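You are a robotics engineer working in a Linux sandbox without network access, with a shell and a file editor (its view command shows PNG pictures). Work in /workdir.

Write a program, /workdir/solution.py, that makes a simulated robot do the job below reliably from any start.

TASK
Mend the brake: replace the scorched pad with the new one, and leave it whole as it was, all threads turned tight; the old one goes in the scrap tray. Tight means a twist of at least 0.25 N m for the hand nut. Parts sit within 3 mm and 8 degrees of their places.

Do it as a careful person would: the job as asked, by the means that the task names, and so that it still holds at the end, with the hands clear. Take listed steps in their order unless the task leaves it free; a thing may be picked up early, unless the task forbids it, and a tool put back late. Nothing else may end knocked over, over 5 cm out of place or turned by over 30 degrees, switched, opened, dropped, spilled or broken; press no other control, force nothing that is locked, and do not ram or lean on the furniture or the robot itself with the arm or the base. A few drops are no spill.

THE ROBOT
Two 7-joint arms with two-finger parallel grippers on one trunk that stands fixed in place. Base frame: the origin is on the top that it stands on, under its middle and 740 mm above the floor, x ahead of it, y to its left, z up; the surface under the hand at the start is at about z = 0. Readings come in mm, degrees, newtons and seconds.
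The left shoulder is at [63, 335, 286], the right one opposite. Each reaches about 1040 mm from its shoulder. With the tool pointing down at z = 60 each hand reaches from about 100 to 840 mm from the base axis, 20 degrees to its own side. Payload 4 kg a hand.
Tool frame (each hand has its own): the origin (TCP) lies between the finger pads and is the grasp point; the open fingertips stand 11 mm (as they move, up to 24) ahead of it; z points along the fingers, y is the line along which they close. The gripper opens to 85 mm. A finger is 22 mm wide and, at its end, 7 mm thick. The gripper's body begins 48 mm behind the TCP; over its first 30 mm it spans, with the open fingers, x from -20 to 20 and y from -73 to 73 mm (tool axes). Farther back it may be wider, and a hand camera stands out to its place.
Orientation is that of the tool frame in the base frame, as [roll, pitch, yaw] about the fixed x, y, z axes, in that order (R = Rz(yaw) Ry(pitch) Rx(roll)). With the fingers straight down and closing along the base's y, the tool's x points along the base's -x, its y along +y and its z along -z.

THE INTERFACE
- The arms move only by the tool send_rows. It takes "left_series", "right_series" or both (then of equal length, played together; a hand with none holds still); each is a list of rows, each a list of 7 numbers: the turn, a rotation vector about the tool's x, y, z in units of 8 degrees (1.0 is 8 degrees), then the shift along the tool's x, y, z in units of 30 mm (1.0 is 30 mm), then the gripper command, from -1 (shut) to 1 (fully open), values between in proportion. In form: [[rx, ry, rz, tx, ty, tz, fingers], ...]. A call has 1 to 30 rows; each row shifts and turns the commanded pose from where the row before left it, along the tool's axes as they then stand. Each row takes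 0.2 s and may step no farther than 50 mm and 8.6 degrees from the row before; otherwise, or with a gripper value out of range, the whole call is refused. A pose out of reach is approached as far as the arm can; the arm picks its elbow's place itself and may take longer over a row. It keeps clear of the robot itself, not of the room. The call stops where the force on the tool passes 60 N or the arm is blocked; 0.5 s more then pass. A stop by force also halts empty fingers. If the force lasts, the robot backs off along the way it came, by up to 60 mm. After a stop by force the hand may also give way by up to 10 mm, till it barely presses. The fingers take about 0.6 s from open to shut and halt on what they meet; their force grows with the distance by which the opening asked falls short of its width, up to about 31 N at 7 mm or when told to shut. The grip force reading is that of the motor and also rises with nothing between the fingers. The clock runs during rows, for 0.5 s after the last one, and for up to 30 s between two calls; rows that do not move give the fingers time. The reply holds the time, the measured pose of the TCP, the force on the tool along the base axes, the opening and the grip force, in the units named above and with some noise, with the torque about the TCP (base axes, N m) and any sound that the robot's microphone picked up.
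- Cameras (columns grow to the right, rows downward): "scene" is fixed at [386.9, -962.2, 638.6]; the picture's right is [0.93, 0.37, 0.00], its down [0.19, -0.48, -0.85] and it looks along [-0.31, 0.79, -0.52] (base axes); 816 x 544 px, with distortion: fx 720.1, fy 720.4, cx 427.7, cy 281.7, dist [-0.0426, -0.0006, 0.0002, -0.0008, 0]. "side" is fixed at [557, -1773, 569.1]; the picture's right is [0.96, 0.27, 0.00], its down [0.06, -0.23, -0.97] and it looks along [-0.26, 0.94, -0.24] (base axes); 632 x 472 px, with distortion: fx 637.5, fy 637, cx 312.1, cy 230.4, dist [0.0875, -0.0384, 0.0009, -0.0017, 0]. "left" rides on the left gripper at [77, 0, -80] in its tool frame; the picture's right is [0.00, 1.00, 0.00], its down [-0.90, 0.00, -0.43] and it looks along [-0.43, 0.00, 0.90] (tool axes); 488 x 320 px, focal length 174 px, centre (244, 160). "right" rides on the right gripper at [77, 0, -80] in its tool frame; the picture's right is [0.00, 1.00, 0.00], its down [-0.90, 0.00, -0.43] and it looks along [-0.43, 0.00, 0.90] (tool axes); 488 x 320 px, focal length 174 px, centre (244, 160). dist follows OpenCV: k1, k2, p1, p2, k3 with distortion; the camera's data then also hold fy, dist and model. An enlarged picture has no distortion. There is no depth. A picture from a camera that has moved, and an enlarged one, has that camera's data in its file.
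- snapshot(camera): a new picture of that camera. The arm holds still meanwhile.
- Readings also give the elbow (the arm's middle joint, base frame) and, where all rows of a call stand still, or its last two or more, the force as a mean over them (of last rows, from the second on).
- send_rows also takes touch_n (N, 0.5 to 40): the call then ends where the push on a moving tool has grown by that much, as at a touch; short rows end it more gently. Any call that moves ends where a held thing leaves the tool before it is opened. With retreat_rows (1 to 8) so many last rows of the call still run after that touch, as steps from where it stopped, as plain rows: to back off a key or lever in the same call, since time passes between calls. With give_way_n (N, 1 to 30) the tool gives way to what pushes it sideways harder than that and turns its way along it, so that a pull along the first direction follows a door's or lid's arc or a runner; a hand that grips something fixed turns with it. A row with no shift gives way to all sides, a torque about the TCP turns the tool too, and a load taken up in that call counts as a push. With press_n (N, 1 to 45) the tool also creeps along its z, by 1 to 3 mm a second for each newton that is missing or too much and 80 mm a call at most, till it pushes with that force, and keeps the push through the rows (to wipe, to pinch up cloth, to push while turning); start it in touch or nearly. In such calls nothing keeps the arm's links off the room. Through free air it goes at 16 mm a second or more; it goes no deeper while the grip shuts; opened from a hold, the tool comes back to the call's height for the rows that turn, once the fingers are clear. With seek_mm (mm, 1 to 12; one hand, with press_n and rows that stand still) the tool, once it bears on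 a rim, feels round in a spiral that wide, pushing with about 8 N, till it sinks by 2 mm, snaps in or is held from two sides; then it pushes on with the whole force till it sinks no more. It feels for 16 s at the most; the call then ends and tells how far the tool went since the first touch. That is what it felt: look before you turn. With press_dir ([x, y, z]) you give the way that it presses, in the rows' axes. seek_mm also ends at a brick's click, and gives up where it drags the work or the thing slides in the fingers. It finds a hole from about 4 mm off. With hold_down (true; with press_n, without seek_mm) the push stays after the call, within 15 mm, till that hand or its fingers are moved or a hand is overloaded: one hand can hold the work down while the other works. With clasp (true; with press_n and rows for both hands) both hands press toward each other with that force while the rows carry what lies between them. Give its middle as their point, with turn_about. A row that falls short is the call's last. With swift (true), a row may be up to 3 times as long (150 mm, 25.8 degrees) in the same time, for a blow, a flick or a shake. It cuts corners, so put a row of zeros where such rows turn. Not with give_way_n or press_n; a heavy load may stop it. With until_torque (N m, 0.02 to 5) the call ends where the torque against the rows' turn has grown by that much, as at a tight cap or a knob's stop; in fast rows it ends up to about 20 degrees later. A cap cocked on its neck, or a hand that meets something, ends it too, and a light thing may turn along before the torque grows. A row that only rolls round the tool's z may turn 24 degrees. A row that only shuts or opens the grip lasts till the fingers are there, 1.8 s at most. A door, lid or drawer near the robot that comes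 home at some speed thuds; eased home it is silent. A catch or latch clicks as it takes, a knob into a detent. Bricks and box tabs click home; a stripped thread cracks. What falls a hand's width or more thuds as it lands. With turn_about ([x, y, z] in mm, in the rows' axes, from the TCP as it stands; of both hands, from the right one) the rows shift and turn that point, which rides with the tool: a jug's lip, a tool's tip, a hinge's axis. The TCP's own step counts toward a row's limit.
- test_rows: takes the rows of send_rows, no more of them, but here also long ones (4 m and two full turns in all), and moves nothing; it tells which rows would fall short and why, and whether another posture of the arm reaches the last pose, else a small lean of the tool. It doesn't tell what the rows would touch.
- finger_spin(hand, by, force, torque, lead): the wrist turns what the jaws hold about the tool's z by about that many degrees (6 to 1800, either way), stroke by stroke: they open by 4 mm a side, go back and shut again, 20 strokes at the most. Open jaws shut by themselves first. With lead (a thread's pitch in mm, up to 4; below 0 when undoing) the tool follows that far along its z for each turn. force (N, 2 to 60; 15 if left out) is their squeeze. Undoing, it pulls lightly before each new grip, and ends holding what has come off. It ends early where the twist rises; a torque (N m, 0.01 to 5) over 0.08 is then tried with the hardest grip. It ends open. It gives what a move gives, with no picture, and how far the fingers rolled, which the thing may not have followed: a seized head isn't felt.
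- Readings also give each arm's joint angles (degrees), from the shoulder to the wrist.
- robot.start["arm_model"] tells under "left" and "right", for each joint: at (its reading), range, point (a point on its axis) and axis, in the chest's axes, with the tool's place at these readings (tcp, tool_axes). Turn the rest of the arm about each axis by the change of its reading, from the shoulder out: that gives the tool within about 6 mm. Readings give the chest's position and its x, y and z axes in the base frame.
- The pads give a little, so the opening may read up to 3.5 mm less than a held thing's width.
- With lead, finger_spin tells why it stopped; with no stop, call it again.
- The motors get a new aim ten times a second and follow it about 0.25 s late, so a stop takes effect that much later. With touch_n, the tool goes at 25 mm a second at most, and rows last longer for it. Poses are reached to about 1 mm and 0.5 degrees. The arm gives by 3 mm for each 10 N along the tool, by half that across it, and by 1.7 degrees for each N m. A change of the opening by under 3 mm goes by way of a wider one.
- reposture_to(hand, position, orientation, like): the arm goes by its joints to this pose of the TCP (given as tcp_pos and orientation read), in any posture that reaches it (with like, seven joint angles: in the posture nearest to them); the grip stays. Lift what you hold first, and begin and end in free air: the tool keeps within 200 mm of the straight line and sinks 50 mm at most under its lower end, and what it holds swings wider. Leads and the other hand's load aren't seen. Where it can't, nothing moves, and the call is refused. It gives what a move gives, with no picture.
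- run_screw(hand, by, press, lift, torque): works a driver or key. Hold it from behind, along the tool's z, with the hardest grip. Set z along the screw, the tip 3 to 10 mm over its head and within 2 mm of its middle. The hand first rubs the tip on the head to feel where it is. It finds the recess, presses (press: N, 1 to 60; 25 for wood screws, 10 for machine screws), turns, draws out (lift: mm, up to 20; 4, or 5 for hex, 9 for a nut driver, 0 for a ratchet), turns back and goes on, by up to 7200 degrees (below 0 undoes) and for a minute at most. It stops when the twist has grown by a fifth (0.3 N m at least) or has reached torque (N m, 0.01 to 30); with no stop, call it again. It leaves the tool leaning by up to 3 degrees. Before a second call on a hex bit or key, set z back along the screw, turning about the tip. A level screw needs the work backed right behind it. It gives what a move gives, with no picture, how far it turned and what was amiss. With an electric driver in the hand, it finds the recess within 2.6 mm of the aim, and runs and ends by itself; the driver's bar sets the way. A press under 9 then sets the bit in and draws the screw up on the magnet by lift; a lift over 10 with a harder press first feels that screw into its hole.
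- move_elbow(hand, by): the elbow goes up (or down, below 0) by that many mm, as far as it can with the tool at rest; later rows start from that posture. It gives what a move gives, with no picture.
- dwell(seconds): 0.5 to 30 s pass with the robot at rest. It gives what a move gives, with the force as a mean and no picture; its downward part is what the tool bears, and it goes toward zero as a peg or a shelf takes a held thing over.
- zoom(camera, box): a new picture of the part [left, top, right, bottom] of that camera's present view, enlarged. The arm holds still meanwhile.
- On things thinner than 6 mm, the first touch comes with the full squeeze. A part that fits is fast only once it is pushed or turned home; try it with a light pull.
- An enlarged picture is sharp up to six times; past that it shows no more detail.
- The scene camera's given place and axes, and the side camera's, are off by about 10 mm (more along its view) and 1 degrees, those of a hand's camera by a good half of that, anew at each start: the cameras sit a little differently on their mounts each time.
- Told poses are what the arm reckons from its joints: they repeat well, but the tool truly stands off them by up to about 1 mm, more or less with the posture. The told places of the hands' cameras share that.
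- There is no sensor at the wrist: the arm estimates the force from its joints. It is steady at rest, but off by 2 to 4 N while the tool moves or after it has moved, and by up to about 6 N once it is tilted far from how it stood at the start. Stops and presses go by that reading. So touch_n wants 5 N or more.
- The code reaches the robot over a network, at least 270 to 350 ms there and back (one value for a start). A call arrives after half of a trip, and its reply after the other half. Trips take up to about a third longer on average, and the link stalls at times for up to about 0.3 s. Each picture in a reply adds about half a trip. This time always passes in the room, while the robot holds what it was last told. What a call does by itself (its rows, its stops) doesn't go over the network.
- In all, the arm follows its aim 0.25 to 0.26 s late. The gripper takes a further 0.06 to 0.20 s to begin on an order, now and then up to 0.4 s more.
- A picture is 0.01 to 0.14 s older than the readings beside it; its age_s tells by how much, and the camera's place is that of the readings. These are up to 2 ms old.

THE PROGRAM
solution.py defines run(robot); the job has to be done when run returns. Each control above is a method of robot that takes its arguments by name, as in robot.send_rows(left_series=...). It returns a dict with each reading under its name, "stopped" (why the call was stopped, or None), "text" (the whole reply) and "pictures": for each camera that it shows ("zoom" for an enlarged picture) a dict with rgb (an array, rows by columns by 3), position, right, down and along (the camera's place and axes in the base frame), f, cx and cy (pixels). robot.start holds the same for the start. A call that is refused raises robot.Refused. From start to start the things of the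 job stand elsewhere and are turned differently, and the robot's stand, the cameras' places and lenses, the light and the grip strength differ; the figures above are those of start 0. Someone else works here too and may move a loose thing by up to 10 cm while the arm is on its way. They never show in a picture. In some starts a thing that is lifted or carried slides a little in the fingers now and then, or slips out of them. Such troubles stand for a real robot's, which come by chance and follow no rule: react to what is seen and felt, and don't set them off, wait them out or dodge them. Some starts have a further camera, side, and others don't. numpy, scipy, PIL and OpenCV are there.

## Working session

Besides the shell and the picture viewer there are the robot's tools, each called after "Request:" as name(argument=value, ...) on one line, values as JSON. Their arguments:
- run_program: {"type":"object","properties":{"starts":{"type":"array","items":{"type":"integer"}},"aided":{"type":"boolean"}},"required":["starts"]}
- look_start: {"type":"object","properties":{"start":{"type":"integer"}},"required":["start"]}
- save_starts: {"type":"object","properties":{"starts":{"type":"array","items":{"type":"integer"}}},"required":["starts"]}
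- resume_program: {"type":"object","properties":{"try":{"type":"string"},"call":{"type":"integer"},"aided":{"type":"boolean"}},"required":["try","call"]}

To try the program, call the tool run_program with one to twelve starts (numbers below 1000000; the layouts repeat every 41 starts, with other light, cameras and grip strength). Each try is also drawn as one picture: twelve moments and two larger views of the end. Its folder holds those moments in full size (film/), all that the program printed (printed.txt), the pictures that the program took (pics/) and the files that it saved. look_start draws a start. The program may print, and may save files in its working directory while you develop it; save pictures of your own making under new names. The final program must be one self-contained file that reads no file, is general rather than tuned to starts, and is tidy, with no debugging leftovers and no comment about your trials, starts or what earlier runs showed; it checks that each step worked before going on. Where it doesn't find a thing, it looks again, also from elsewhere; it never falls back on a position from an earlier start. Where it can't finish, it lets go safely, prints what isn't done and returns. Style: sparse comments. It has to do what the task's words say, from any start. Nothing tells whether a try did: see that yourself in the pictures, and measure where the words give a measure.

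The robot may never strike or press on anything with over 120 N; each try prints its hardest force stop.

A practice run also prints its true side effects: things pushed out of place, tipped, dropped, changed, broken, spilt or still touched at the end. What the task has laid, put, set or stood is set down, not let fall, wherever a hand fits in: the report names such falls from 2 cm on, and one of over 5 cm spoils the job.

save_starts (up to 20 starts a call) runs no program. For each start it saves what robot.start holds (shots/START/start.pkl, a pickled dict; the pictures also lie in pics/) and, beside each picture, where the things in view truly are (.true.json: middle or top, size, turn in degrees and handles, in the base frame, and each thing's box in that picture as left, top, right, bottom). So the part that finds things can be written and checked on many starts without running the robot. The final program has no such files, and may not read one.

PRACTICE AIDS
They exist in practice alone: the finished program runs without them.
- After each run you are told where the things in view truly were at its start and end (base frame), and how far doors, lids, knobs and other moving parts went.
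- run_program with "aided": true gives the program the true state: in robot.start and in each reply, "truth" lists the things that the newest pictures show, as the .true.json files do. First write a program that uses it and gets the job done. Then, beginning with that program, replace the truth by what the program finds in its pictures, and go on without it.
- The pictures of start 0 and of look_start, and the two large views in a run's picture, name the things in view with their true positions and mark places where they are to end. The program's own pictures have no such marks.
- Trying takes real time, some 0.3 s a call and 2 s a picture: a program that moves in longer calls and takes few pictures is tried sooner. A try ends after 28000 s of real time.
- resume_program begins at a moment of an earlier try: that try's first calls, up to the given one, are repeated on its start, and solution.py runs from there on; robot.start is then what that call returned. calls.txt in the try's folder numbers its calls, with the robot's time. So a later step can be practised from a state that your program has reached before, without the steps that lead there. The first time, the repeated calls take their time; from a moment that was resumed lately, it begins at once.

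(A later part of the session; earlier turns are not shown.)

```bash
cd /workdir && cat src/c_room.py src/d_arm.py
```

```text
# ---------------------------------------------------------------- the room

def joined(a, b):
    """Distance to what two solids share, from the distances to each."""
    return np.hypot(np.maximum(a, 0), np.maximum(b, 0)) + np.minimum(np.maximum(a, b), 0)


def to_post(points, xy, radius, top):
    return joined(norm(points[..., :2] - xy[:2]) - radius, points[..., 2] - top)


def to_rectangle(points, place, half):
    beyond = abs(in_thing(points, place)[..., :2]) - half
    return joined(beyond[..., 0], beyond[..., 1])


def to_block(points, place, half, top):
    return joined(to_rectangle(points, place, half), points[..., 2] - top)


def to_rod(points, a, b, radius):
    t = np.clip(((points - a) * (b - a)).sum(-1) / ((b - a) ** 2).sum(-1), 0, 1)
    return norm(points - a - t[..., None] * (b - a)) - radius


def to_barrel(points, lie, radius, bottom, top):
    own = (points - lie.middle) @ lie.axes
    return joined(norm(own[..., :2]) - radius, np.maximum(bottom - own[..., 2], own[..., 2] - top))


def to_leaflet(points, place):
    x, y, z = np.moveaxis(in_thing(points, place), -1, 0)
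    slopes = [((s * y - LEAFLET_FOOT) * LEAFLET_TOP + z * run) / np.hypot(LEAFLET_TOP, run)
              for s, run in ((-1, LEAFLET_FOOT + LEAFLET_RIDGE), (1, LEAFLET_FOOT - LEAFLET_RIDGE))]
    return joined(abs(x) - LEAFLET_HALF, np.max(slopes + [z - LEAFLET_TOP], 0))


def to_mast(points):
    return np.min([to_post(points, np.zeros(2), 45, 90), to_block(points, np.array([-22.0, 0, 0]), (93, 28), 110),
                   to_rod(points, np.array([-5.0, 0, 110]), np.array([-160.0, 0, 740]), 18)], 0)


def to_shoulder(points, shoulder):
    return np.minimum(to_post(points, shoulder, 47, shoulder[2]), norm(points - shoulder) - 60)


def highest_elbow(shoulder, wrist):
    reach = norm(wrist - shoulder)[..., None]
    ahead = (wrist - shoulder) / reach
    along = (UPPER_ARM ** 2 - FOREARM ** 2 + reach ** 2) / (2 * reach)
    above = UP - ahead[..., 2:] * ahead
    above /= norm(above)[..., None]
    return shoulder + along * ahead + np.sqrt(np.maximum(UPPER_ARM ** 2 - along ** 2, 0)) * above


SIDES = np.array([0.0, 90.0, 180.0, 270.0])


class Room:
    """What is known to be on the bench. The brake, the leaflet and the tray stand at [x, y, yaw]."""

    def __init__(self):
        self.shoulders = []
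        self.brake = self.leaflet = self.tray = None
        self.reach = None       # of the bench from the brake, to its four sides
        self.pocket = None      # the middle of the pad that is to be replaced
        self.sound_pads = None
        self.parts = {}
        self.lost = {}          # where each missing part was last known to be
        self.kept_free = []     # (for which part, spot, radius)

    @property
    def stud(self):
        return at(self.brake)

    def seat(self, part):
        return at(self.brake, part.seat) if part in STACK else self.pocket

    def seated(self, part):
        lie = self.parts[part]
        return self.seat(part) is not None and not lie.tilt and norm(lie.middle - self.seat(part)) < 3.5

    def on_brake(self, part):
        return norm(at(self.parts[part].middle) - self.stud) < DISC[0] + part.radius

    def in_tray(self, part):
        middle = self.parts[part].middle
        return to_rectangle(middle, self.tray, TRAY_HALF) < -8 and middle[2] < TRAY_RIM

    def lose(self, part, middle):
        self.parts.pop(part, None)
        self.lost[part] = middle

    def put(self, part, lie):
        self.lost.pop(part, None)
        self.parts[part] = lie
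        if self.seated(part):
            self.parts[part] = Lie(self.seat(part))

    def solids(self, points):
        """For each thing: what it is, its top, and how far the points are from it, less a margin."""
        yield "leaflet", LEAFLET_TOP, to_leaflet(points, self.leaflet) - 16
        yield "brake", BASE_TOP, to_block(points, self.brake, BASE_HALF, BASE_TOP + 2) - 2
        yield "brake", DISC[2], to_post(points, self.brake, DISC[0], DISC[2]) - 2
        for radius, _, top in SHAFT:
            yield "shaft", top, to_post(points, self.brake, radius, top) - 3
        if self.sound_pads is None:
            yield "pads", PAD_TOP, to_post(points, self.brake, PLATE.radius, PAD_TOP) - 2
        else:
            for pad in self.sound_pads:
                yield "pads", PAD_TOP, to_post(points, pad, NEW_PAD.radius, PAD_TOP) - 2
        if self.tray is not None:
            wall = abs(to_rectangle(points, self.tray, TRAY_HALF) + 3) - 3
            yield "tray", TRAY_RIM, joined(wall, points[..., 2] - TRAY_RIM) - 3
        for part, lie in self.parts.items():
            for radius, bottom, top in part.barrels:
                summit = lie.middle[2] + (part.standoff(lie.tilt) if lie.tilt else top)
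                yield part, summit, to_barrel(points, lie, radius, bottom, top) - 2.5

    def gap(self, points, skip=(), floor=0.0):
        """How far the points are from the things that rise above `floor`."""
        if self.brake is None:
            return points[..., 2] - LEAFLET_TOP - 10
        return np.min([np.where(top > floor, gap, np.inf) for thing, top, gap in self.solids(points)
                       if thing not in skip], 0)

    def before_wall(self, points):
        """The wall runs along the back of the bench, behind the leaflet and both shoulders."""
        if self.brake is None:
            return points[..., 0] + 300
        limit = max(self.reach[1], in_thing(np.array(self.shoulders), self.brake)[:, 1].max() + 75)
        return limit - in_thing(points, self.brake)[..., 1]

    def footprints(self):
        """Points that must be on the bench, since something stands there."""
        feet = [circle(45, 0, 8) + at(xy) for xy in [(0, 0), *self.shoulders]]
        feet += [in_base(LEAFLET_SOLID, self.leaflet), in_base(rectangle(BASE_HALF, 0), self.brake)]
        return np.vstack(feet)

    def free_spots(self, part):
        """Middles for a part on the open bench, with the cost of each."""
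        spots = square(450, 10, [3.0]) + self.stud
        inside = (self.reach - (spots - self.stud) @ level(self.brake[2] + SIDES).T).min(1) - part.radius
        gaps = [self.gap(spots), to_mast(spots) - 6, to_rectangle(spots, self.tray, TRAY_HALF) - 4]
        gaps += [to_shoulder(spots, shoulder) - 10 for shoulder in self.shoulders]
        gaps += [to_post(spots, spot, radius, np.inf) for owner, spot, radius in self.kept_free if owner is not part]
        gap = np.min(gaps, 0) - part.radius
        cost = 0.3 * norm(spots - self.stud) + 2.5 * np.maximum(32 - gap, 0) + 0.8 * np.maximum(80 - inside, 0)
        spots[:, 2] = part.half
        good = (inside > 0) & (gap > 5)
        return spots[good], cost[good]


# ---------------------------------------------------------------- the arms

HEADINGS = np.arange(-180.0, 180.0, 15.0)


@dataclass
class Hold:
    """A part in the fingers: its middle in the tool frame, and the lean that makes it upright."""
    part: Part
    offset: np.ndarray
    lean: float
    bumped: bool = False

    def poses(self, middles, headings, leans):
        """Tool poses that rest the part where it would stand at these middles: for each, each heading and lean."""
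        index, heading, lean = grid(np.arange(len(middles)), headings, leans).T
        tcp = np.asarray(middles)[index.astype(int)] - tool_axes(heading, lean) @ self.offset
        tcp[:, 2] += self.part.standoff(lean - self.lean) - self.part.half
        return np.c_[tcp, heading, lean]

    def balls(self):
        rings = np.vstack([circle(r - 7, bottom + 7, int(r / 2.5)) for r, bottom, _ in self.part.barrels])
        return np.c_[rings @ tool_axes(0.0, self.lean) + self.offset, np.full(len(rings), 8.0)]


def grasps(part, middles, headings, leans, tilted=False):
    """Tool poses for gripping a part across its width: for each middle, each heading and lean."""
    index, heading, lean = grid(np.arange(len(middles)), headings, leans).T
    depth = max(part.depth, 6.0) if tilted else part.depth - np.minimum(0.12 * abs(lean), part.depth)
    back = (tip_ahead(part.width) - depth) * np.ones(len(lean))
    return np.c_[np.asarray(middles)[index.astype(int)] - back[:, None] * tool_axes(heading, lean)[..., 2], heading, lean]


def righting(part, lie, heading):
    """The change of lean that sets a part upright, and how far it lies askew to the fingers."""
    axis = lie.axes[:, 2]
    angle = np.degrees(np.arctan2(level(heading) @ axis, axis[2]))
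    askew = np.degrees(np.arcsin(np.minimum(abs(level(heading + 90) @ axis), 1)))
    return (wrap(2 * angle - 60) / 2 + 30 if part.reversible else wrap(angle - 60) + 60), askew


class Arm:
    def __init__(self, robot, readings, room, name):
        self.robot, self.readings, self.room, self.name = robot, readings, room, name
        model = robot.start["arm_model"][name]
        self.shoulder = at(model["point"][0]) + readings["chest position"]
        self.roll_sense = np.sign(model["axis"][6][2])
        self.other = self.hold = None
        self.opening = OPEN
        self.aim = self.tool()
        self.camera = HandCamera(robot.start["pictures"][name], self.aim[1])
        room.shoulders.append(self.shoulder)

    def read(self, what):
        return np.array(self.readings[f"{self.name}_{what}"], float)

    @property
    def width(self):
        return float(self.read("gripper_width"))

    def tool(self):
        return Rotation.from_euler("xyz", self.read("orientation"), degrees=True).as_matrix(), self.read("tcp_pos")

    def pose(self, tool=None):
        axes, tcp = tool or self.tool()
        return np.r_[tcp, bearing(axes[:, 1]) + 90, np.degrees(np.arcsin(axes[2, 0]))]

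    def held_middle(self):
        axes, tcp = self.tool()
        return tcp + axes @ self.hold.offset

    def picture(self, target=None, radius=0.0):
        """The whole view, or an enlarged one of what lies within `radius` of the target."""
        if target is None:
            return self.robot.snapshot(camera=self.name)["pictures"][self.name]
        axes, tcp = self.tool()
        return self.robot.zoom(camera=self.name, box=self.camera.box((target - tcp) @ axes, radius))["pictures"]["zoom"]

    def look(self, target=None, radius=75.0):
        return self.camera.view(self.picture(target, radius), self.width)

    def calibrate(self):
        axes, tcp = self.tool()
        self.camera.calibrate(self.picture(tcp - 8 * axes[:, 2], 46), self.width)

    # ---- moving

    def row(self, turn=(0, 0, 0), shift=(0, 0, 0)):
        return [float(v) for v in (*np.divide(turn, 8), *np.divide(shift, 30), 2 * self.opening / OPEN - 1)]

    def rows_through(self, poses):
        rows, (axes, tcp) = [], self.aim
        for pose in poses:
            ahead = tool_axes(pose[3], pose[4])
            rows.append(self.row(Rotation.from_matrix(axes.T @ ahead).as_rotvec(degrees=True), (pose[:3] - tcp) @ axes))
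            axes, tcp = ahead, pose[:3]
        return rows

    def rows_to(self, goal, step=40.0):
        start = self.pose(self.aim)
        change = np.r_[goal[:3] - start[:3], wrap(goal[3:] - start[3:])]
        count = int(max(norm(change[:3]) / step, norm(change[3:]) / 7.5)) + 1
        return self.rows_through(start + change * np.arange(1, count + 1)[:, None] / count)

    def rows_round(self, angle, rise):
        """Rows that turn the upright tool counter-clockwise, as seen from above, and raise it."""
        count = int(abs(angle) / 20.5) + 1
        return [self.row((0, 0, -angle / count), (0, 0, -rise / count))] * count

    def play(self, rows, **options):
        self.readings.update(self.robot.send_rows(**{f"{self.name}_series": rows}, **options))

    def send(self, rows, **options):
        """Plays the rows; gives "touch" or "short" if they did not all run, else None."""
        for first in range(0, len(rows), 30):
            axes, tcp = start = self.aim
            self.play(rows[first:first + 30], **options)
            for row in np.array(rows[first:first + 30]):
                axes, tcp = axes @ rotation(8 * row[:3]), tcp + axes @ (30 * row[3:6])
            self.aim = axes, tcp
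            stopped, short = self.readings["stopped"], "out of reach" in self.readings["text"]
            if stopped and "row's line" in stopped:
                way = (tcp - start[1]) / max(norm(tcp - start[1]), 1e-6)
                self.aim = axes, start[1] + way * ((self.tool()[1] - start[1]) @ way)
            elif stopped or short:
                self.aim = self.tool()
            if self.hold and self.width < 6:
                self.lose_hold()
            if stopped and not options:
                raise Trouble(f"the {self.name} arm was stopped: {stopped}")
            if stopped or short:
                return "touch" if stopped else "short"
        return None

    def lose_hold(self):
        part = self.hold.part
        self.release(part.opening)
        self.aim = self.tool()
        raise Trouble(f"the {part.name} slipped out of the fingers")

    def line(self, goal, step=15.0):
        if self.send(self.rows_to(goal, step)):
            raise Trouble(f"the {self.name} hand fell short")

    def rise(self, by):
        self.line(raised(self.pose(self.aim), by))

    def feel_down(self, height, force=8.0):
        """Lowers the tool to this height or till it touches; gives how far above it the tool ended."""
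        pose = self.pose(self.aim)
        if self.send(self.rows_to(raised(pose, height - pose[2]), 4.0), touch_n=force) == "short":
            raise Trouble(f"the {self.name} hand fell short")
        return self.pose()[2] - height

    def seek(self, width):
        self.send([self.row()] * 3, press_n=8, seek_mm=width, press_dir=[float(v) for v in -self.tool()[0][2]])
        self.aim = self.tool()

    def set_fingers(self, opening):
        self.opening = opening
        self.send([self.row()])

    def take_hold(self, part, lie):
        axes, tcp = self.tool()
        heading, lean = self.pose(self.aim)[3:]
        self.hold = Hold(part, (lie.middle - tcp) @ axes * [1, 0, 1], lean + righting(part, lie, heading)[0])
        del self.room.parts[part]

    def release(self, opening):
        """Opens the fingers. The part counts as lost till it is seen again."""
        self.room.lose(self.hold.part, self.held_middle())
        self.hold, self.opening = None, opening
        self.play([self.row()])

    def raise_elbow(self):
        axes, tcp = self.tool()
        if self.read("elbow")[2] < highest_elbow(self.shoulder, tcp - WRIST * axes[:, 2])[2] - 20:
            self.readings.update(self.robot.move_elbow(hand=self.name, by=300))

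    # ---- planning

    def to_arm(self, points):
        axes, tcp = self.tool()
        elbow, wrist = self.read("elbow"), tcp - WRIST * axes[:, 2]
        return np.min([to_rod(points, self.shoulder, elbow, 50), to_rod(points, elbow, wrist, 50),
                       to_rod(points, wrist, tcp, 60),
                       to_rod(points, tcp - 70 * axes[:, 2], tcp - 150 * axes[:, 2], 100)], 0)

    def balls(self, opening):
        return np.vstack([hand_balls(opening), self.hold.balls()]) if self.hold else hand_balls(opening)

    def clearance(self, poses, balls, skip=(), floor=0.0):
        """The least room to spare, in reach and round the arm, at each pose."""
        axes, tcp = tool_axes(poses[:, 3], poses[:, 4]), poses[:, :3]
        hand, radii = tcp[:, None] + balls[:, :3] @ axes.transpose(0, 2, 1), balls[:, 3]
        wrist = tcp - WRIST * axes[..., 2]
        elbow = highest_elbow(self.shoulder, wrist)
        links = ([self.shoulder + t * (elbow - self.shoulder) for t in (0.4, 0.6, 0.8, 1.0)]
                 + [elbow + t * (wrist - elbow) for t in (0.25, 0.5, 0.75)])
        points = np.concatenate([hand, np.stack(links, 1)], 1)
        gaps = [self.room.gap(points, skip, floor), self.room.before_wall(points), to_mast(points) - 4,
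                to_shoulder(points, self.other.shoulder) - 2]
        if "arm" not in skip:
            gaps.append(self.other.to_arm(points) - 2)
        around = np.min(gaps, 0) - np.r_[radii, np.full(len(links), 50.0)]
        own = np.minimum(to_shoulder(hand, self.shoulder), to_rod(hand, self.shoulder, elbow[:, None], 50)) - radii
        over_bench = (hand[..., 2] - radii)[:, radii > 10].min(1) - 8
        reach = norm(wrist - self.shoulder)
        bend = np.degrees(np.arccos(np.clip(((wrist - elbow) * axes[..., 2]).sum(1) / FOREARM, -1, 1)))
        twist = wrap(poses[:, 3] - bearing(wrist - self.shoulder))
        return np.min([around.min(1), own.min(1) - 2, np.where(over_bench < 0, over_bench, np.inf),
                       reach - 248, 728 - reach, 2 * (114 - bend), 168 - abs(twist)], 0)

    def spare(self, goals, rise, opening, skip=()):
        """The empty hand's clearance on the way down to each goal; what lies under the fingertips is no matter."""
        balls, heights = hand_balls(opening), np.linspace(0, rise, 1 + int(rise / 30 + 0.9))
        floor = (goals[:, 2:3] + tool_axes(goals[:, 3], goals[:, 4])[:, 2] @ balls[:, :3].T - balls[:, 3]).min(1)
        return np.min([self.clearance(raised(goals, by), balls, skip, floor[:, None] + 1) for by in heights], 0)

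    def polar(self, pose):
        """[radius, azimuth, z, twist, lean] about the arm's base."""
        out = pose[:2] - self.shoulder[:2]
        return np.array([norm(out), bearing(out), pose[2], wrap(pose[3] - bearing(out)), pose[4]])

    def trail(self, knots, step):
        """Poses through polar knots, at most `step` mm and a fifth as many degrees apart."""
        points = []
        for a, b in zip(knots, knots[1:]):
            d = b - a
            length = norm([d[0], np.radians(d[1]) * max(a[0], b[0]), d[2]])
            count = int(np.ceil(max(length, 5 * np.hypot(d[1] + d[3], d[4])) / step - 1e-3))
            points += [a + d * (i + 1) / count for i in range(count)]
        radius, azimuth, z, twist, lean = np.array(points or knots[-1:]).T
        return np.c_[self.shoulder[:2] + radius[:, None] * level(azimuth)[:, :2], z, azimuth + twist, lean]

    def routes(self, goal, barred):
        """Clear routes that shun the barred poses: up, over and down if that will do, else by a third place."""
        a, b = self.polar(self.pose(self.aim)), self.polar(goal)
        roll = self.roll_sense * self.read("joint angles")[6]
        a[3] = roll + wrap(a[3] - roll)

        def mixed(place, z, turn):
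            return np.r_[place[:2], z, turn[3:]]

        def shapes():
            lowest = max(a[2], b[2])
            for z in [lowest] + [z for z in (80, 110, 150, 190, 240, 300, 370) if z > lowest + 10]:
                up, over = mixed(a, z, a), mixed(b, z, b)
                yield from ([up, over], [up, mixed(a, z, b), over], [up, mixed(b, z, a), over])
            chance = np.random.default_rng(0)
            for spread in np.linspace(0.3, 1.3, 150):
                via = (a + b) / 2 + spread * chance.normal(size=5) * [90, 12, 0, 60, 5]
                za, via[2], zb = chance.uniform([a[2], lowest, b[2]], lowest + 160 * spread)
                yield [mixed(a, za, a), mixed(via, via[2], a if chance.random() < 0.5 else via), via, mixed(b, zb, b)]

        def clear(knots, least):
            return all(self.clearance(self.trail(knots, step), balls).min() > least - 2 for step in (60, 14))

        balls = self.balls(max(self.width, self.opening))
        ends = self.clearance(np.array([self.pose(self.aim), goal]), balls)
        least = np.clip(ends.min(), 1.0, 7.0)
        for shape in shapes():
            route = self.trail([a, *shape, b], 39)
            if not near_any(route[1:-1], barred) and clear([*shape, b], least) and clear([a, shape[0]], min(ends[0], least)):
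                yield route

    def shortfalls(self, poses):
        """Those of the poses that the arm says it would not reach in passing through them."""
        poses = poses[::-len(poses) // 30][::-1]
        text = self.robot.test_rows(**{f"{self.name}_series": self.rows_through(poses)})["text"]
        rows = text.partition("would fall short")[2].partition("(")[0]
        return [poses[int(row) - 1] for row in re.findall(r"\d+", rows)]

    def detour(self, spots):
        """The cost of places that the mast cuts off from this arm."""
        return 400.0 * (np.sign(self.shoulder[1]) * bearing(spots[:, :2] - self.shoulder[:2]) < -106)

    def ranked(self, goals, cost, rise, opening, skip):
        """The goals that are clear, the best first."""
        twist = wrap(goals[:, 3] - bearing(goals[:, :2] - self.shoulder[:2]))
        cost = cost + 0.08 * abs(twist - self.polar(self.pose())[3]) + 0.04 * abs(twist) + self.detour(goals)
        order, found = np.argsort(cost), []
        for some in np.array_split(order, len(order) // 600 + 1):
            spare = self.spare(goals[some], rise, opening, skip)
            found += [(cost[i] + 2.5 * max(22 - s, 0), i) for i, s in zip(some, spare) if s > 0]
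            if len(found) > 150:
                break
        return goals[[i for _, i in sorted(found)]]

    def approach(self, goals, cost=0.0, rise=0.0, opening=None, skip=()):
        """Goes to `rise` above the best goal that can be reached and gives that goal; None if there is none."""
        self.raise_elbow()
        opening = self.hold.part.opening if self.hold else opening or self.opening
        self.opening = SHUT if self.hold else opening
        failed, barred = [], []
        for goal in self.ranked(goals, cost, rise, opening, skip):
            if len(failed) > 14:
                break
            if near_any(goal[None], failed):
                continue
            for route in islice(self.routes(raised(goal, rise), barred), 7):
                short = self.shortfalls(np.vstack([route, goal]))
                if not short and not self.send(self.rows_through(route)):
                    self.aim = self.aim[0], self.aim[1] + 0.3 * (self.tool()[1] - self.aim[1])
                    if not self.hold and abs(self.width - opening) > 4:
                        self.set_fingers(opening)
                    return goal
                if not short or norm(short[-1] - goal) < 1e-6:
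                    break
                barred += short
            failed.append(goal)
        return None

    def go(self, *args, **options):
        goal = self.approach(*args, **options)
        if goal is None:
            raise Trouble(f"the {self.name} arm finds no way there")
        return goal

    def stand_aside(self, places):
        """Moves hand and elbow away from where the other arm is to work."""
        here = self.polar(self.pose())
        radius, azimuth, twist = grid([320, 400, 480], span(160, 10), [np.clip(here[3], -140, 140)]).T
        tcp = at(self.shoulder, 305) + radius[:, None] * level(azimuth)
        elbow = highest_elbow(self.shoulder, tcp + WRIST * UP)
        off = [norm(p[:, None, :2] - np.array(places)[:, :2]).min(1) for p in (elbow, tcp)]
        cost = 0.25 * abs(azimuth - here[1]) - np.minimum(off[0], 350) - 0.5 * np.minimum(off[1], 450)
        self.go(np.c_[tcp, azimuth + twist, 0 * twist], cost)
        self.raise_elbow()


def near_any(poses, others):
    return any(((norm(poses[:, :3] - other[:3]) < 30) & (norm(wrap(poses[:, 3:] - other[3:]) * [1, 4]) < 20)).any()
               for other in others)
```

```bash
cd /workdir && cat src/e_look.py
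```

```text
# ---------------------------------------------------------------- looking

HIGH, LOW = 300.0, 190.0


class Lookout:
    """Finds the things and keeps the room up to date."""

    def __init__(self, robot):
        self.robot, self.room = robot, Room()
        readings = dict(robot.start)
        left, right = self.arms = [Arm(robot, readings, self.room, name) for name in ("left", "right")]
        left.other, right.other = right, left
        self.main = self.arm = left
        self.views = []         # wide ones, of the search in hand
        self.viewpoints = []
        self.just_found = set()

    def use(self, arm, *places):
        if arm is not self.arm:
            self.arm.stand_aside([self.room.stud, *places])
            self.arm = arm

    def fixed_views(self):
        names = [name for name in ("scene", "side") if name in self.robot.start["pictures"]]
        return [View(self.robot.snapshot(camera=name)["pictures"][name]) for name in names]

    def of_bench(self, view):
        view.hide(in_base(LEAFLET_SOLID, self.room.leaflet))
        return view

    def overlook(self, target, height):
        """Brings the hand's camera over a place, to see it from a new side; tells whether it could."""
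        arm, room = self.arm, self.room
        goals = grid(span(280, 40) + target[0], span(280, 40) + target[1], [height, height + 60], HEADINGS[::2], [0.0])
        axes = tool_axes(goals[:, 3], goals[:, 4])
        ray = goals[:, :3] + axes @ HAND_CAMERA - target
        right, down, along = np.einsum("ni,nij->jn", -ray, axes @ HAND_CAMERA_AXES)
        framed = (abs(right) < 0.7 * along) & (-0.6 * along < down) & (down < -0.05 * along)
        goals, ray = goals[framed], ray[framed]
        line = target + np.linspace(0.1, 0.9, 12)[:, None] * ray[:, None]
        blocked = np.min([to_mast(line), arm.other.to_arm(line), room.gap(line, ["shaft", *STACK[1:]]) + 12]
                         + [to_shoulder(line, shoulder) for shoulder in room.shoulders], (0, 2)) < 12

        def angle_to(way):
            return np.degrees(np.arccos(np.clip(ray @ way / norm(ray) / norm(way), -1, 1)))

        cost = 1.5 * angle_to(UP) + 0.3 * goals[:, 2] + 200 * blocked + 0.05 * norm(goals[:, :3] - arm.pose()[:3])
        for seen, eye in self.viewpoints:
            if norm(seen - target) < 40:
                cost += 4 * np.maximum(38 - angle_to(eye - target), 0)
        if arm.approach(goals, cost) is None:
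            return False
        axes, tcp = arm.tool()
        self.viewpoints.append((target, tcp + axes @ HAND_CAMERA))
        return True

    def widen_search(self, place):
        """Adds a view of the bench round a place, from a new side."""
        if not self.overlook(at(place, 20), HIGH):
            self.use(self.arm.other, place)
            self.overlook(at(place, 20), HIGH)
        self.views = self.views[-8:] + [self.of_bench(self.arm.look())]

    # ---- the brake, the leaflet, the bench and the tray

    def survey(self):
        pictures = self.robot.start["pictures"]
        self.views = [View(pictures[name]) for name in ("scene", "side") if name in pictures]
        for arm in self.arms:
            arm.camera.calibrate(pictures[arm.name], arm.width)
            self.views.append(arm.camera.view(pictures[arm.name], arm.width))
        homes, tried = [arm.pose() for arm in self.arms], []

        def untried(spots):
            return np.prod([norm(spots - spot) > 70 for spot in tried], 0)

        for x, turn in ((250, 0), (330, 70), (200, -70), (330, 140), (200, -140)):
            for arm, (_, y, _, heading, _) in zip(self.arms, homes):
                goals = grid(x + span(40, 40), np.clip(y, -500, 500) + span(40, 40), [380], heading + turn + span(20, 20), [0])
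                arm.approach(goals, norm(goals - goals.mean(0)))
                arm.calibrate()
            self.views += [arm.look() for arm in self.arms] + self.fixed_views()
            for near in vote(self.views, brake_look, untried):
                if self.place_brake(near):
                    return
                tried.append(near)
        raise Trouble("the brake is not in sight")

    def look_round(self, spot):
        arm, views = self.main, []
        out = bearing(spot - arm.shoulder)
        for twist in np.sign(arm.polar(arm.pose())[3]) * np.array([115, 0, -115]):
            back, across, turn = grid(np.arange(0.0, 220, 40), span(80, 40), span(30, 10)).T
            tcp = at(spot, HIGH + 5) - back[:, None] * level(out) + across[:, None] * level(out + 90)
            if arm.approach(np.c_[tcp, out + twist + turn, 0 * turn], 0.3 * np.hypot(back, across) + abs(turn)) is not None:
                views.append(arm.look())
        return views

    def place_brake(self, near):
        room = self.room
        self.main = self.arm = max(self.arms, key=lambda arm: norm(at(arm.shoulder) - near))
        self.main.other.stand_aside([near])
        close = self.look_round(near)
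        self.views += close + self.fixed_views()
        results = [align(view, WHOLE_BRAKE, near, 45, 5, np.arange(0.0, 90, 7.5)) for view in close]
        brake, met = max(results, key=lambda result: result[1], default=(None, 0))
        if met < 0.5:
            return False
        room.leaflet = find_leaflet(self.views, brake)
        brake[2] += 90 * np.round(wrap(room.leaflet[2] - brake[2]) / 90)
        room.brake = brake
        self.views = [self.of_bench(view) for view in self.views]
        by_hand = [view for view in self.views if not view.fixed]
        room.reach = np.array([bench_reach(by_hand, brake, side, room.footprints()) for side in SIDES])
        room.parts = {part: Lie(room.seat(part)) for part in STACK}
        return True

    def tray_in(self, views):
        """Looks for the tray in these views; tells whether it is there."""
        for near in vote(views, tray_look, count=2):
            results = [align(view, TRAY, near, 24, 4, np.arange(0.0, 180, 5)) for view in views
                       if not view.fixed and view.share("red", near + patch(30, 20)) > 0.4]
            tray, met = max(results, key=lambda result: result[1], default=(None, 0))
            if met > 0.5:
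                self.room.tray = tray
                return True
        return False

    def find_tray(self):
        for _ in range(4):
            if self.views and self.tray_in(self.views):
                return
            self.views += [self.of_bench(view) for view in self.fixed_views()]
            self.widen_search((vote(self.views, tray_look) or [self.room.stud])[0])
        raise Trouble("the scrap tray is not in sight")

    def centre_on_nut(self):
        """Sights the nut from two sides, which tells the stud's place from the error in the camera's."""
        arm, room, rows, places = self.main, self.room, [], []
        goals = raised(grasps(NUT, [room.seat(NUT)], HEADINGS, [0.0]), 45)
        for side in (90, -90):
            arm.go(goals, abs(wrap(HEADINGS - bearing(room.stud - arm.shoulder) - side)), opening=NUT.opening)
            seen = measure_shifted(arm.look(room.seat(NUT)), NUT, room.parts[NUT], 10)
            if seen is None:
                raise Trouble("the hand nut is not in sight")
            rows.append(np.c_[np.eye(2), arm.tool()[0][:2, :2]])
            places.append(seen.middle[:2])
        solved = np.linalg.lstsq(np.vstack(rows + [0.2 * np.eye(4)[2:]]), np.r_[(*places, [0, 0])], rcond=None)[0]
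        room.brake[:2] = solved[:2]
        arm.camera.eye = arm.camera.eye - at(solved[2:])
        room.parts.update({part: Lie(room.seat(part)) for part in STACK})

    def find_scorched_pad(self):
        arm, room = self.main, self.room
        self.use(arm)
        self.overlook(at(room.brake, PAD_TOP), 165)
        view = arm.look(at(room.brake, 35), 90)
        place, met = align(view, OPEN_BRAKE, room.stud, 2, 2, np.arange(0.0, 60, 3))
        pads = in_base(POCKETS, at(room.brake, place[2]))
        sound = view.share("orange", pads[:, None] + patch(9, NEW_PAD.half))
        if met < 0.4 or np.sort(sound)[1] - sound.min() < 0.3:
            raise Trouble("no scorched pad stands out")
        room.pocket, room.sound_pads = pads[sound.argmin()], np.delete(pads, sound.argmin(), 0)
        room.parts[OLD_PAD] = Lie(room.pocket)

    # ---- the loose parts

    def find(self, part):
        """Searches for a lost part: where its colour shows, where it last was, and on the brake."""
        room, last, tried = self.room, at(self.room.lost[part]), []

        def likely(spots):
            high = spots + 15 * UP
            return (room.gap(high, ["tray"]) > 0) * (to_mast(high) > 0) * np.exp(-norm(spots - last) / 300)

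        if self.viewpoints:
            self.views += [self.of_bench(view) for view in self.fixed_views()]
        self.widen_search(last)
        for near in vote(self.views, part_look(part), likely, 2) + [last, room.stud]:
            if any(norm(near - spot) < 25 for spot in tried):
                continue
            tried.append(near)
            lie = self.examine(part, near)
            if lie:
                room.put(part, lie)
                self.just_found.add(part)
                self.views, self.viewpoints = [], []
                return
        raise Trouble(f"the {part.name} is not to be found")

    def examine(self, part, near):
        """The lie of a part that rests on anything near this place, from two sides; None if it is not there."""
        target, views = at(near, 30), []
        for _ in range(2):
            if not self.overlook(target, LOW):
                return None
            views.append(self.arm.look(target, 90 + part.radius))
        size = np.hypot(part.radius, part.half)
        middles = square(60, 4, np.arange(part.half, 125, 4)) + near
        borne = np.minimum(self.room.gap(middles), middles[:, 2] - 2) < min(size, 25)
        lie = measure_tumbled(views, part, middles[borne & (self.room.gap(middles, ["shaft"]) > -4)])
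        return lie if lie and self.room.gap(lie.middle, ["shaft"]) > -6 else None

    def sight(self, part, lie, half=12.0):
        """Measures a part from close above. It is lost if it is not within `half` of this lie."""
        seen = measure_shifted(self.arm.look(lie.middle), part, lie, half)
        trusted = part in self.just_found
        self.just_found.discard(part)
        if not seen and not trusted:
            self.room.lose(part, lie.middle)
            raise Trouble(f"the {part.name} is not where it should be")
        self.room.put(part, seen or lie)

    def take_stock(self, but):
        """Notices if another part on the bench is now seen elsewhere."""
        room, view = self.room, self.of_bench(self.arm.look())
        for part, lie in list(room.parts.items()):
            if part is but or lie.middle[2] != part.half or measure_shifted(view, part, lie, 8):
                continue
            seen = measure_shifted(view, part, lie, 110)
            if seen and norm(seen.middle - lie.middle) > 15 and room.gap(seen.middle, [part]) > 0:
                room.lose(part, seen.middle)
                raise Trouble(f"the {part.name} has been moved")
```

```bash
cd /workdir && cat src/f_job.py
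```

```text
# ---------------------------------------------------------------- handling

HOVER = 38.0
OVER_SHAFT = 119.0
LEANS = np.array([0.0, -6, 6, -12, 12, -18, 18, -24, 24, -29])
TILTS = span(40, 8)


class Handler(Lookout):
    """Picks parts up and sets them down."""

    def __init__(self, robot):
        super().__init__(robot)
        self.seat_grasps = {}
        self.snags = {}

    def seat_headings(self, part):
        if part in STACK:
            return HEADINGS
        return (bearing(self.room.pocket - self.room.stud) + grid([0, 180], span(4, 4)).sum(1))

    def way_in(self, part, middle):
        """How far above its place a part has to be brought, and what the fingers rightly come close to."""
        if norm(at(middle) - self.room.stud) < min(part.radius, 20) + 8:
            return max(OVER_SHAFT + part.half - middle[2], 12.0), [part, "shaft"]
        in_pocket = self.room.pocket is not None and norm(middle - self.room.pocket) < 3.5
        return HOVER, [part] + ["pads"] * bool(in_pocket)

    def pick(self, part, leans):
        """Takes a part from where it lies; False if this arm cannot get at it."""
        arm, room = self.arm, self.room
        lie, seated = room.parts[part], room.seated(part)
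        headings = self.seat_headings(part) if seated else lie.towards + HEADINGS
        leans = [lean for lean in leans if not seated or abs(lean) <= (0 if part in STACK else 12)]
        goals = grasps(part, [lie.middle], headings, leans, lie.tilt > 30)
        turn, askew = righting(part, lie, goals[:, 3])
        cost = 3 * abs(goals[:, 4] + turn) + 5 * askew
        for heading in self.snags.get(part, ()):
            cost += 80 * (abs(wrap(2 * (goals[:, 3] - heading))) < 50)
        rise, skip = self.way_in(part, lie.middle)
        goal = arm.approach(goals, cost, rise, part.opening, skip)
        if goal is None:
            return False
        self.take_stock(part)
        if not seated:
            self.sight(part, lie)
            goal[:3] += room.parts[part].middle - lie.middle
            arm.line(raised(goal, rise))
        self.grip(part, goal, rise)
        if seated:
            self.seat_grasps[part] = goal
        arm.rise(rise)
        return True

    def grip(self, part, goal, rise):
        arm, lie = self.arm, self.room.parts[part]
        if arm.feel_down(goal[2]) < 4:
            arm.set_fingers(SHUT)
            if arm.width > 8 if lie.tilt else abs(arm.width - part.width) < 4:
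                arm.take_hold(part, lie)
                return
            arm.set_fingers(part.opening)
        self.snags.setdefault(part, []).append(goal[3])
        self.room.lose(part, lie.middle)
        arm.line(raised(goal, rise))
        raise Trouble(f"the fingers did not get hold of the {part.name}")

    def take(self, part):
        """Takes a part with whichever hand gets at it."""
        for arm in (self.main, self.main.other):
            self.use(arm, self.room.parts[part].middle)
            if self.pick(part, LEANS):
                return
        raise Trouble(f"the {part.name} is out of reach")

    def fetch(self, arm, part, leans):
        """Gets a part into this hand, by way of a better place if need be."""
        for _ in range(4):
            lie = self.room.parts[part]
            self.use(arm, lie.middle)
            if (part is OLD_PAD or not lie.tilt) and self.pick(part, leans):
                return
            self.take(part)
            self.set_aside(arm, leans[0])
        raise Trouble(f"the {part.name} cannot be brought within reach")

    def parking(self, part, taker, lean):
        """Free spots that the arm in use reaches and where the taker can grip the part again, with their costs."""
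        spots, cost = self.room.free_spots(part)
        cost = cost + taker.detour(spots)
        order, good = np.argsort(cost), []

        def spare(arm, some, leans):
            goals = grasps(part, spots[some], HEADINGS[::2], leans)
            return arm.spare(goals, HOVER, part.opening, [part, "arm"]).reshape(len(some), -1).max(1)

        for some in np.array_split(order, len(order) // 60 + 1) if len(order) else ():
            least = spare(taker, some, [lean])
            if self.arm is not taker:
                cost[some] += self.arm.detour(spots[some])
                least = np.minimum(least, spare(self.arm, some, [0.0]))
            good += [(cost[i] + 2 * max(20 - s, 0), i) for i, s in zip(some, least) if s > 5]
            if len(good) > 80:
                break
        if not good:
            raise Trouble(f"there is no room for the {part.name}")
        cost, index = zip(*sorted(good)[:80])
        return spots[list(index)], np.array(cost)

    def carry(self, middles, cost, rise):
        """Brings the held part over the best of these places, as upright as can be; None if there is no way."""
        hold = self.arm.hold
        goals = hold.poses(middles, HEADINGS, np.clip(hold.lean, -30, 60) + TILTS)
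        cost = np.repeat(cost, len(goals) // len(middles)) + 0.2 * hold.part.radius * abs(goals[:, 4] - hold.lean)
        return self.arm.approach(goals, cost, rise)

    def lay_down(self, goal, rise, floor=0.0):
        """Lowers the held part till it rests, lets go and looks at it."""
        arm, hold = self.arm, self.arm.hold
        early = arm.feel_down(goal[2] - 10, 7) - 10
        spot = at(arm.held_middle(), floor + hold.part.half)
        if not -7 < early < (18 if hold.bumped else 7):
            hold.bumped = True
            self.room.kept_free.append((None, spot, 20.0))
            arm.line(raised(goal, rise))
            raise Trouble(f"the {hold.part.name} does not come to rest there")
        arm.release(hold.part.opening)
        arm.line(raised(goal, rise))
        self.sight(hold.part, Lie(spot), 20)

    def set_aside(self, taker, lean=0.0):
        part = self.arm.hold.part
        goal = self.carry(*self.parking(part, taker, lean), HOVER)
        if goal is None:
            raise Trouble(f"there is no way to set the {part.name} down")
        self.lay_down(goal, HOVER)

    def start_afresh(self):
        """Empties the hand and finds what is lost."""
        if self.arm.hold:
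            self.set_aside(self.arm)
        elif self.arm.opening == SHUT:
            self.arm.set_fingers(NUT.opening)
        for part in list(self.room.lost):
            self.find(part)

    def let_go(self):
        arm = self.arm
        if arm.hold:
            arm.feel_down(0.0)
            arm.release(arm.hold.part.opening)
        arm.set_fingers(max(arm.opening, NUT.opening))
        arm.rise(max(LOW - arm.pose()[2], 0.0))


# ---------------------------------------------------------------- the job

TIGHT = 0.6
PULL = 6.0
TRIES = 8


class Job(Handler):
    def __init__(self, robot):
        super().__init__(robot)
        self.threaded = True

    # ---- the nut

    @property
    def nut_height(self):
        return self.room.parts[NUT].middle[2]

    def nut_poses(self, headings):
        return grasps(NUT, [at(self.room.brake, self.nut_height)], headings, [0.0])

    def swing(self):
        """The headings between which the hand can turn the nut."""
        headings = bearing(self.room.stud - self.main.shoulder) + span(150, 5)
        spare = self.main.spare(grasps(NUT, [self.room.seat(NUT)], headings, [0.0]), 45, NUT.opening, [NUT, "shaft"])
        for count in range(37, 8, -2):
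            worst = np.lib.stride_tricks.sliding_window_view(spare, count).min(1)
            merit = np.minimum(worst, 25) - 0.1 * abs(np.arange(len(worst)) - len(worst) / 2)
            if worst.max() > (8 if count > 19 else 2):
                first = np.where(worst > 2, merit, -99).argmax()
                return headings[first], headings[first + count - 1]
        raise Trouble("there is no room to turn the nut")

    def angle_to(self, heading):
        """How far the hand has to turn to get to this heading, the way that its wrist can."""
        out = bearing(self.room.stud - self.main.shoulder)
        return wrap(heading - out) - wrap(self.main.pose(self.main.aim)[3] - out)

    def reach_nut(self, first, last):
        arm = self.main
        self.use(arm)
        goals = self.nut_poses(np.linspace(first, last, 10))
        goal = arm.go(goals, abs(goals[:, 3] - first), 45, NUT.opening, [NUT, "shaft"])
        if arm.feel_down(goal[2]) > 4:
            arm.line(raised(goal, 45))
            self.room.lose(NUT, self.room.parts[NUT].middle)
            raise Trouble("the fingers do not get round the hand nut")

    def return_stroke(self, heading):
        arm = self.main
        arm.opening = NUT.opening
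        rows = [arm.row()] + arm.rows_to(self.nut_poses([arm.pose(arm.aim)[3]])[0])
        arm.send(rows + arm.rows_round(self.angle_to(heading), 0.0))

    def stroke(self, heading, push=0.0, **options):
        """Grips the nut and turns it to the heading; gives how far it turned and how the call ended."""
        arm, angle = self.main, self.angle_to(heading)
        arm.opening = SHUT
        rows = [arm.row()] + [arm.row(shift=(0, 0, push))] * bool(push) + arm.rows_round(angle, PITCH * angle / 360)
        ended = arm.send(rows, **options)
        if abs(arm.width - NUT.width) > 4:
            raise Trouble("the fingers are not round the hand nut")
        return angle - self.angle_to(heading), ended

    def nut_turned(self, angle):
        self.room.parts[NUT] = Lie(at(self.room.brake, min(self.nut_height + PITCH * angle / 360, THREAD_START)))

    def nut_follows_pull(self):
        arm, height = self.main, self.main.pose()[2]
        arm.send([arm.row(shift=(0, 0, arm.aim[1][2] - height - PULL))] + [arm.row()] * 3)
        return arm.pose()[2] - height > 0.55 * PULL

    def unscrew(self):
        arm, (low, high) = self.main, self.swing()
        self.reach_nut(low, high)
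        left_to_turn = 360 * ((THREAD_START - self.nut_height) / PITCH + 3)
        while left_to_turn > 0:
            self.return_stroke(low)
            angle, ended = self.stroke(high)
            if angle < 20:
                raise Trouble("the hand cannot turn the nut")
            left_to_turn -= angle
            self.nut_turned(angle)
            if ended:
                high = low + angle - 8
            if self.nut_height > THREAD_START - 1.2 and self.nut_follows_pull():
                self.threaded = False
                arm.take_hold(NUT, Lie(at(arm.pose(), THREAD_START + PULL)))
                arm.rise(OVER_SHAFT + NUT.half - THREAD_START - PULL)
                return
        raise Trouble("the nut does not come off")

    def start_thread(self):
        arm, (low, high) = self.main, self.swing()
        self.fetch(arm, NUT, [0.0])
        headings = np.linspace(low + 30, high, 8)
        hover = self.lower_onto(NUT, at(self.room.brake, THREAD_START), headings, high - headings, 5)
        angle, _ = self.stroke(low, push=4.0)
        if self.nut_follows_pull():
            arm.rise(hover[2] - arm.pose()[2])
            raise Trouble("the nut has not caught the thread")
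        arm.hold, self.threaded = None, True
        self.room.parts[NUT] = Lie(at(self.room.brake, THREAD_START + PITCH * angle / 360))

    def screw_down(self):
        arm, (low, high) = self.main, self.swing()
        if self.threaded:
            self.reach_nut(high, low)
        else:
            self.start_thread()
        stalls = 0
        while self.nut_height > NUT.seat - 2:
            self.return_stroke(high)
            angle, ended = self.stroke(low, until_torque=0.4)
            self.nut_turned(angle)
            if ended and self.nut_height < NUT.seat + 2.5:
                break
            stalls += bool(ended)
            if ended == "short":
                low = high + min(angle + 8, -30)
            if stalls > 3:
                arm.set_fingers(NUT.opening)
                self.unscrew()
                raise Trouble("the nut binds before it is home")
        self.return_stroke((low + high) / 2)

    def tighten(self):
        arm = self.main
        self.screw_down()
        for _ in range(5):
            arm.readings.update(self.robot.finger_spin(hand=arm.name, by=540, force=40, torque=TIGHT, lead=PITCH))
            arm.aim, arm.opening = arm.tool(), max(arm.width, NUT.width + 8)
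            if "rose to the torque" in (arm.readings["stopped"] or ""):
                break
        else:
            raise Trouble("the nut does not get tight")
        arm.rise(45)
        self.sight(NUT, Lie(self.room.seat(NUT)))
        if not self.room.seated(NUT):
            raise Trouble("the nut is tight but not home")

    # ---- the other parts

    def make_room(self):
        self.room.kept_free.append((PLATE, self.parking(PLATE, self.main, 0.0)[0][0], PLATE.radius))

    def find_new_pad(self):
        if NEW_PAD not in self.room.parts:
            self.room.lose(NEW_PAD, self.room.stud)
            self.find(NEW_PAD)

    def take_off(self, part):
        if not self.room.on_brake(part):
            return
        if part is NUT and self.threaded:
            self.unscrew()
        else:
            self.take(part)
        self.set_aside(self.main)

    def over_tray(self):
        """Brings the held part over the tray, wherever that now stands; None if this arm has no way there."""
        room, rise = self.room, HOVER + TRAY_RIM
        for _ in range(3):
            tray = room.tray
            spots = in_base(grid(span(24, 12), span(12, 12), [TRAY_FLOOR + OLD_PAD.half]), tray)
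            crowded = room.gap(spots, ["tray"]) < OLD_PAD.radius + 2
            goal = self.carry(spots, 0.6 * norm(spots - spots.mean(0)) + 500 * crowded, rise)
            if goal is None:
                return None
            self.views = [self.of_bench(self.arm.look())]
            self.find_tray()
            self.views, self.viewpoints = [], []
            if norm(raised(goal, rise)[:3] - self.arm.pose()[:3]) < 5 and norm(
                    (room.tray - tray) * [1, 1, 0]) < 5 and abs(wrap(2 * (room.tray[2] - tray[2]))) < 10:
                return goal
        raise Trouble("the scrap tray does not stay put")

    def scrap(self):
        for arm in (self.main, self.main.other):
            if self.room.in_tray(OLD_PAD):
                return
            self.fetch(arm, OLD_PAD, LEANS)
            goal = self.over_tray()
            if goal is None:
                self.set_aside(arm.other)
            else:
                self.lay_down(goal, HOVER + TRAY_RIM, TRAY_FLOOR)
        if not self.room.in_tray(OLD_PAD):
            raise Trouble("the scorched pad is not in the tray")

    def lower_onto(self, part, middle, headings, cost, slack):
        """Brings the held part down to its place, feeling for the way in; gives the pose above it."""
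        arm = self.main
        rise, skip = self.way_in(part, middle)
        goal = arm.go(arm.hold.poses([middle], headings, [arm.hold.lean]), cost, rise, skip=skip)
        early = arm.feel_down(goal[2] - 6, 9) - 6
        if early > slack / 4:
            arm.seek(5 if part is NEW_PAD else 7)
            early = arm.feel_down(goal[2] - 6, 9) - 6
        if early > slack:
            arm.rise(rise - early)
            raise Trouble(f"the {part.name} does not go into its place")
        return raised(goal, rise)

    def put_in(self, part):
        arm, room = self.main, self.room
        if room.seated(part):
            return
        *_, heading, lean = self.seat_grasps[OLD_PAD if part is NEW_PAD else part]
        self.fetch(arm, part, [lean])
        headings = self.seat_headings(part)
        hover = self.lower_onto(part, room.seat(part), headings, 0.3 * abs(wrap(headings - heading)), 7)
        home = arm.held_middle()[2] < part.seat + 3
        arm.release(part.opening)
        arm.rise(hover[2] - arm.pose()[2])
        if home:
            self.sight(part, Lie(room.seat(part)))
        else:
            self.find(part)
        if not room.seated(part):
            raise Trouble(f"the {part.name} does not sit in its place")

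    def check_tray(self):
        lie = self.room.parts[OLD_PAD]
        if self.overlook(lie.middle, LOW):
            self.tray_in([self.of_bench(self.arm.look())])
            self.sight(OLD_PAD, lie)
        self.scrap()

    def steps(self):
        return ([("find the brake", self.survey), ("find the scrap tray", self.find_tray),
                 ("find the new pad", self.find_new_pad), ("find room for the parts", self.make_room),
                 ("centre on the nut", self.centre_on_nut)]
                + [(f"take off the {part.name}", self.take_off, part) for part in STACK[::-1]]
                + [("pick out the scorched pad", self.find_scorched_pad), ("put it in the scrap tray", self.scrap)]
                + [(f"put in the {part.name}", self.put_in, part) for part in (NEW_PAD, *STACK[:-1])]
                + [("screw the hand nut tight", self.tighten), ("check the scrap tray", self.check_tray),
                   ("move the hand clear", self.let_go)])

    def achieve(self, step, *args):
        """Tries a step till it has worked; tells whether it has."""
        for _ in range(TRIES):
            try:
                self.start_afresh()
                step(*args)
                return True
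            except (Trouble, self.robot.Refused, ValueError) as trouble:
                print(f"Setback: {trouble}.")
        return False


def run(robot):
    job = Job(robot)
    steps = job.steps()
    while steps and job.achieve(*steps[0][1:]):
        del steps[0]
    if not steps:
        print("The brake is mended.")
        return
    print("Not done:", "; ".join(name for name, *_ in steps))
    try:
        job.let_go()
    except (Trouble, robot.Refused) as trouble:
        print(f"The hand is not clear: {trouble}.")
```

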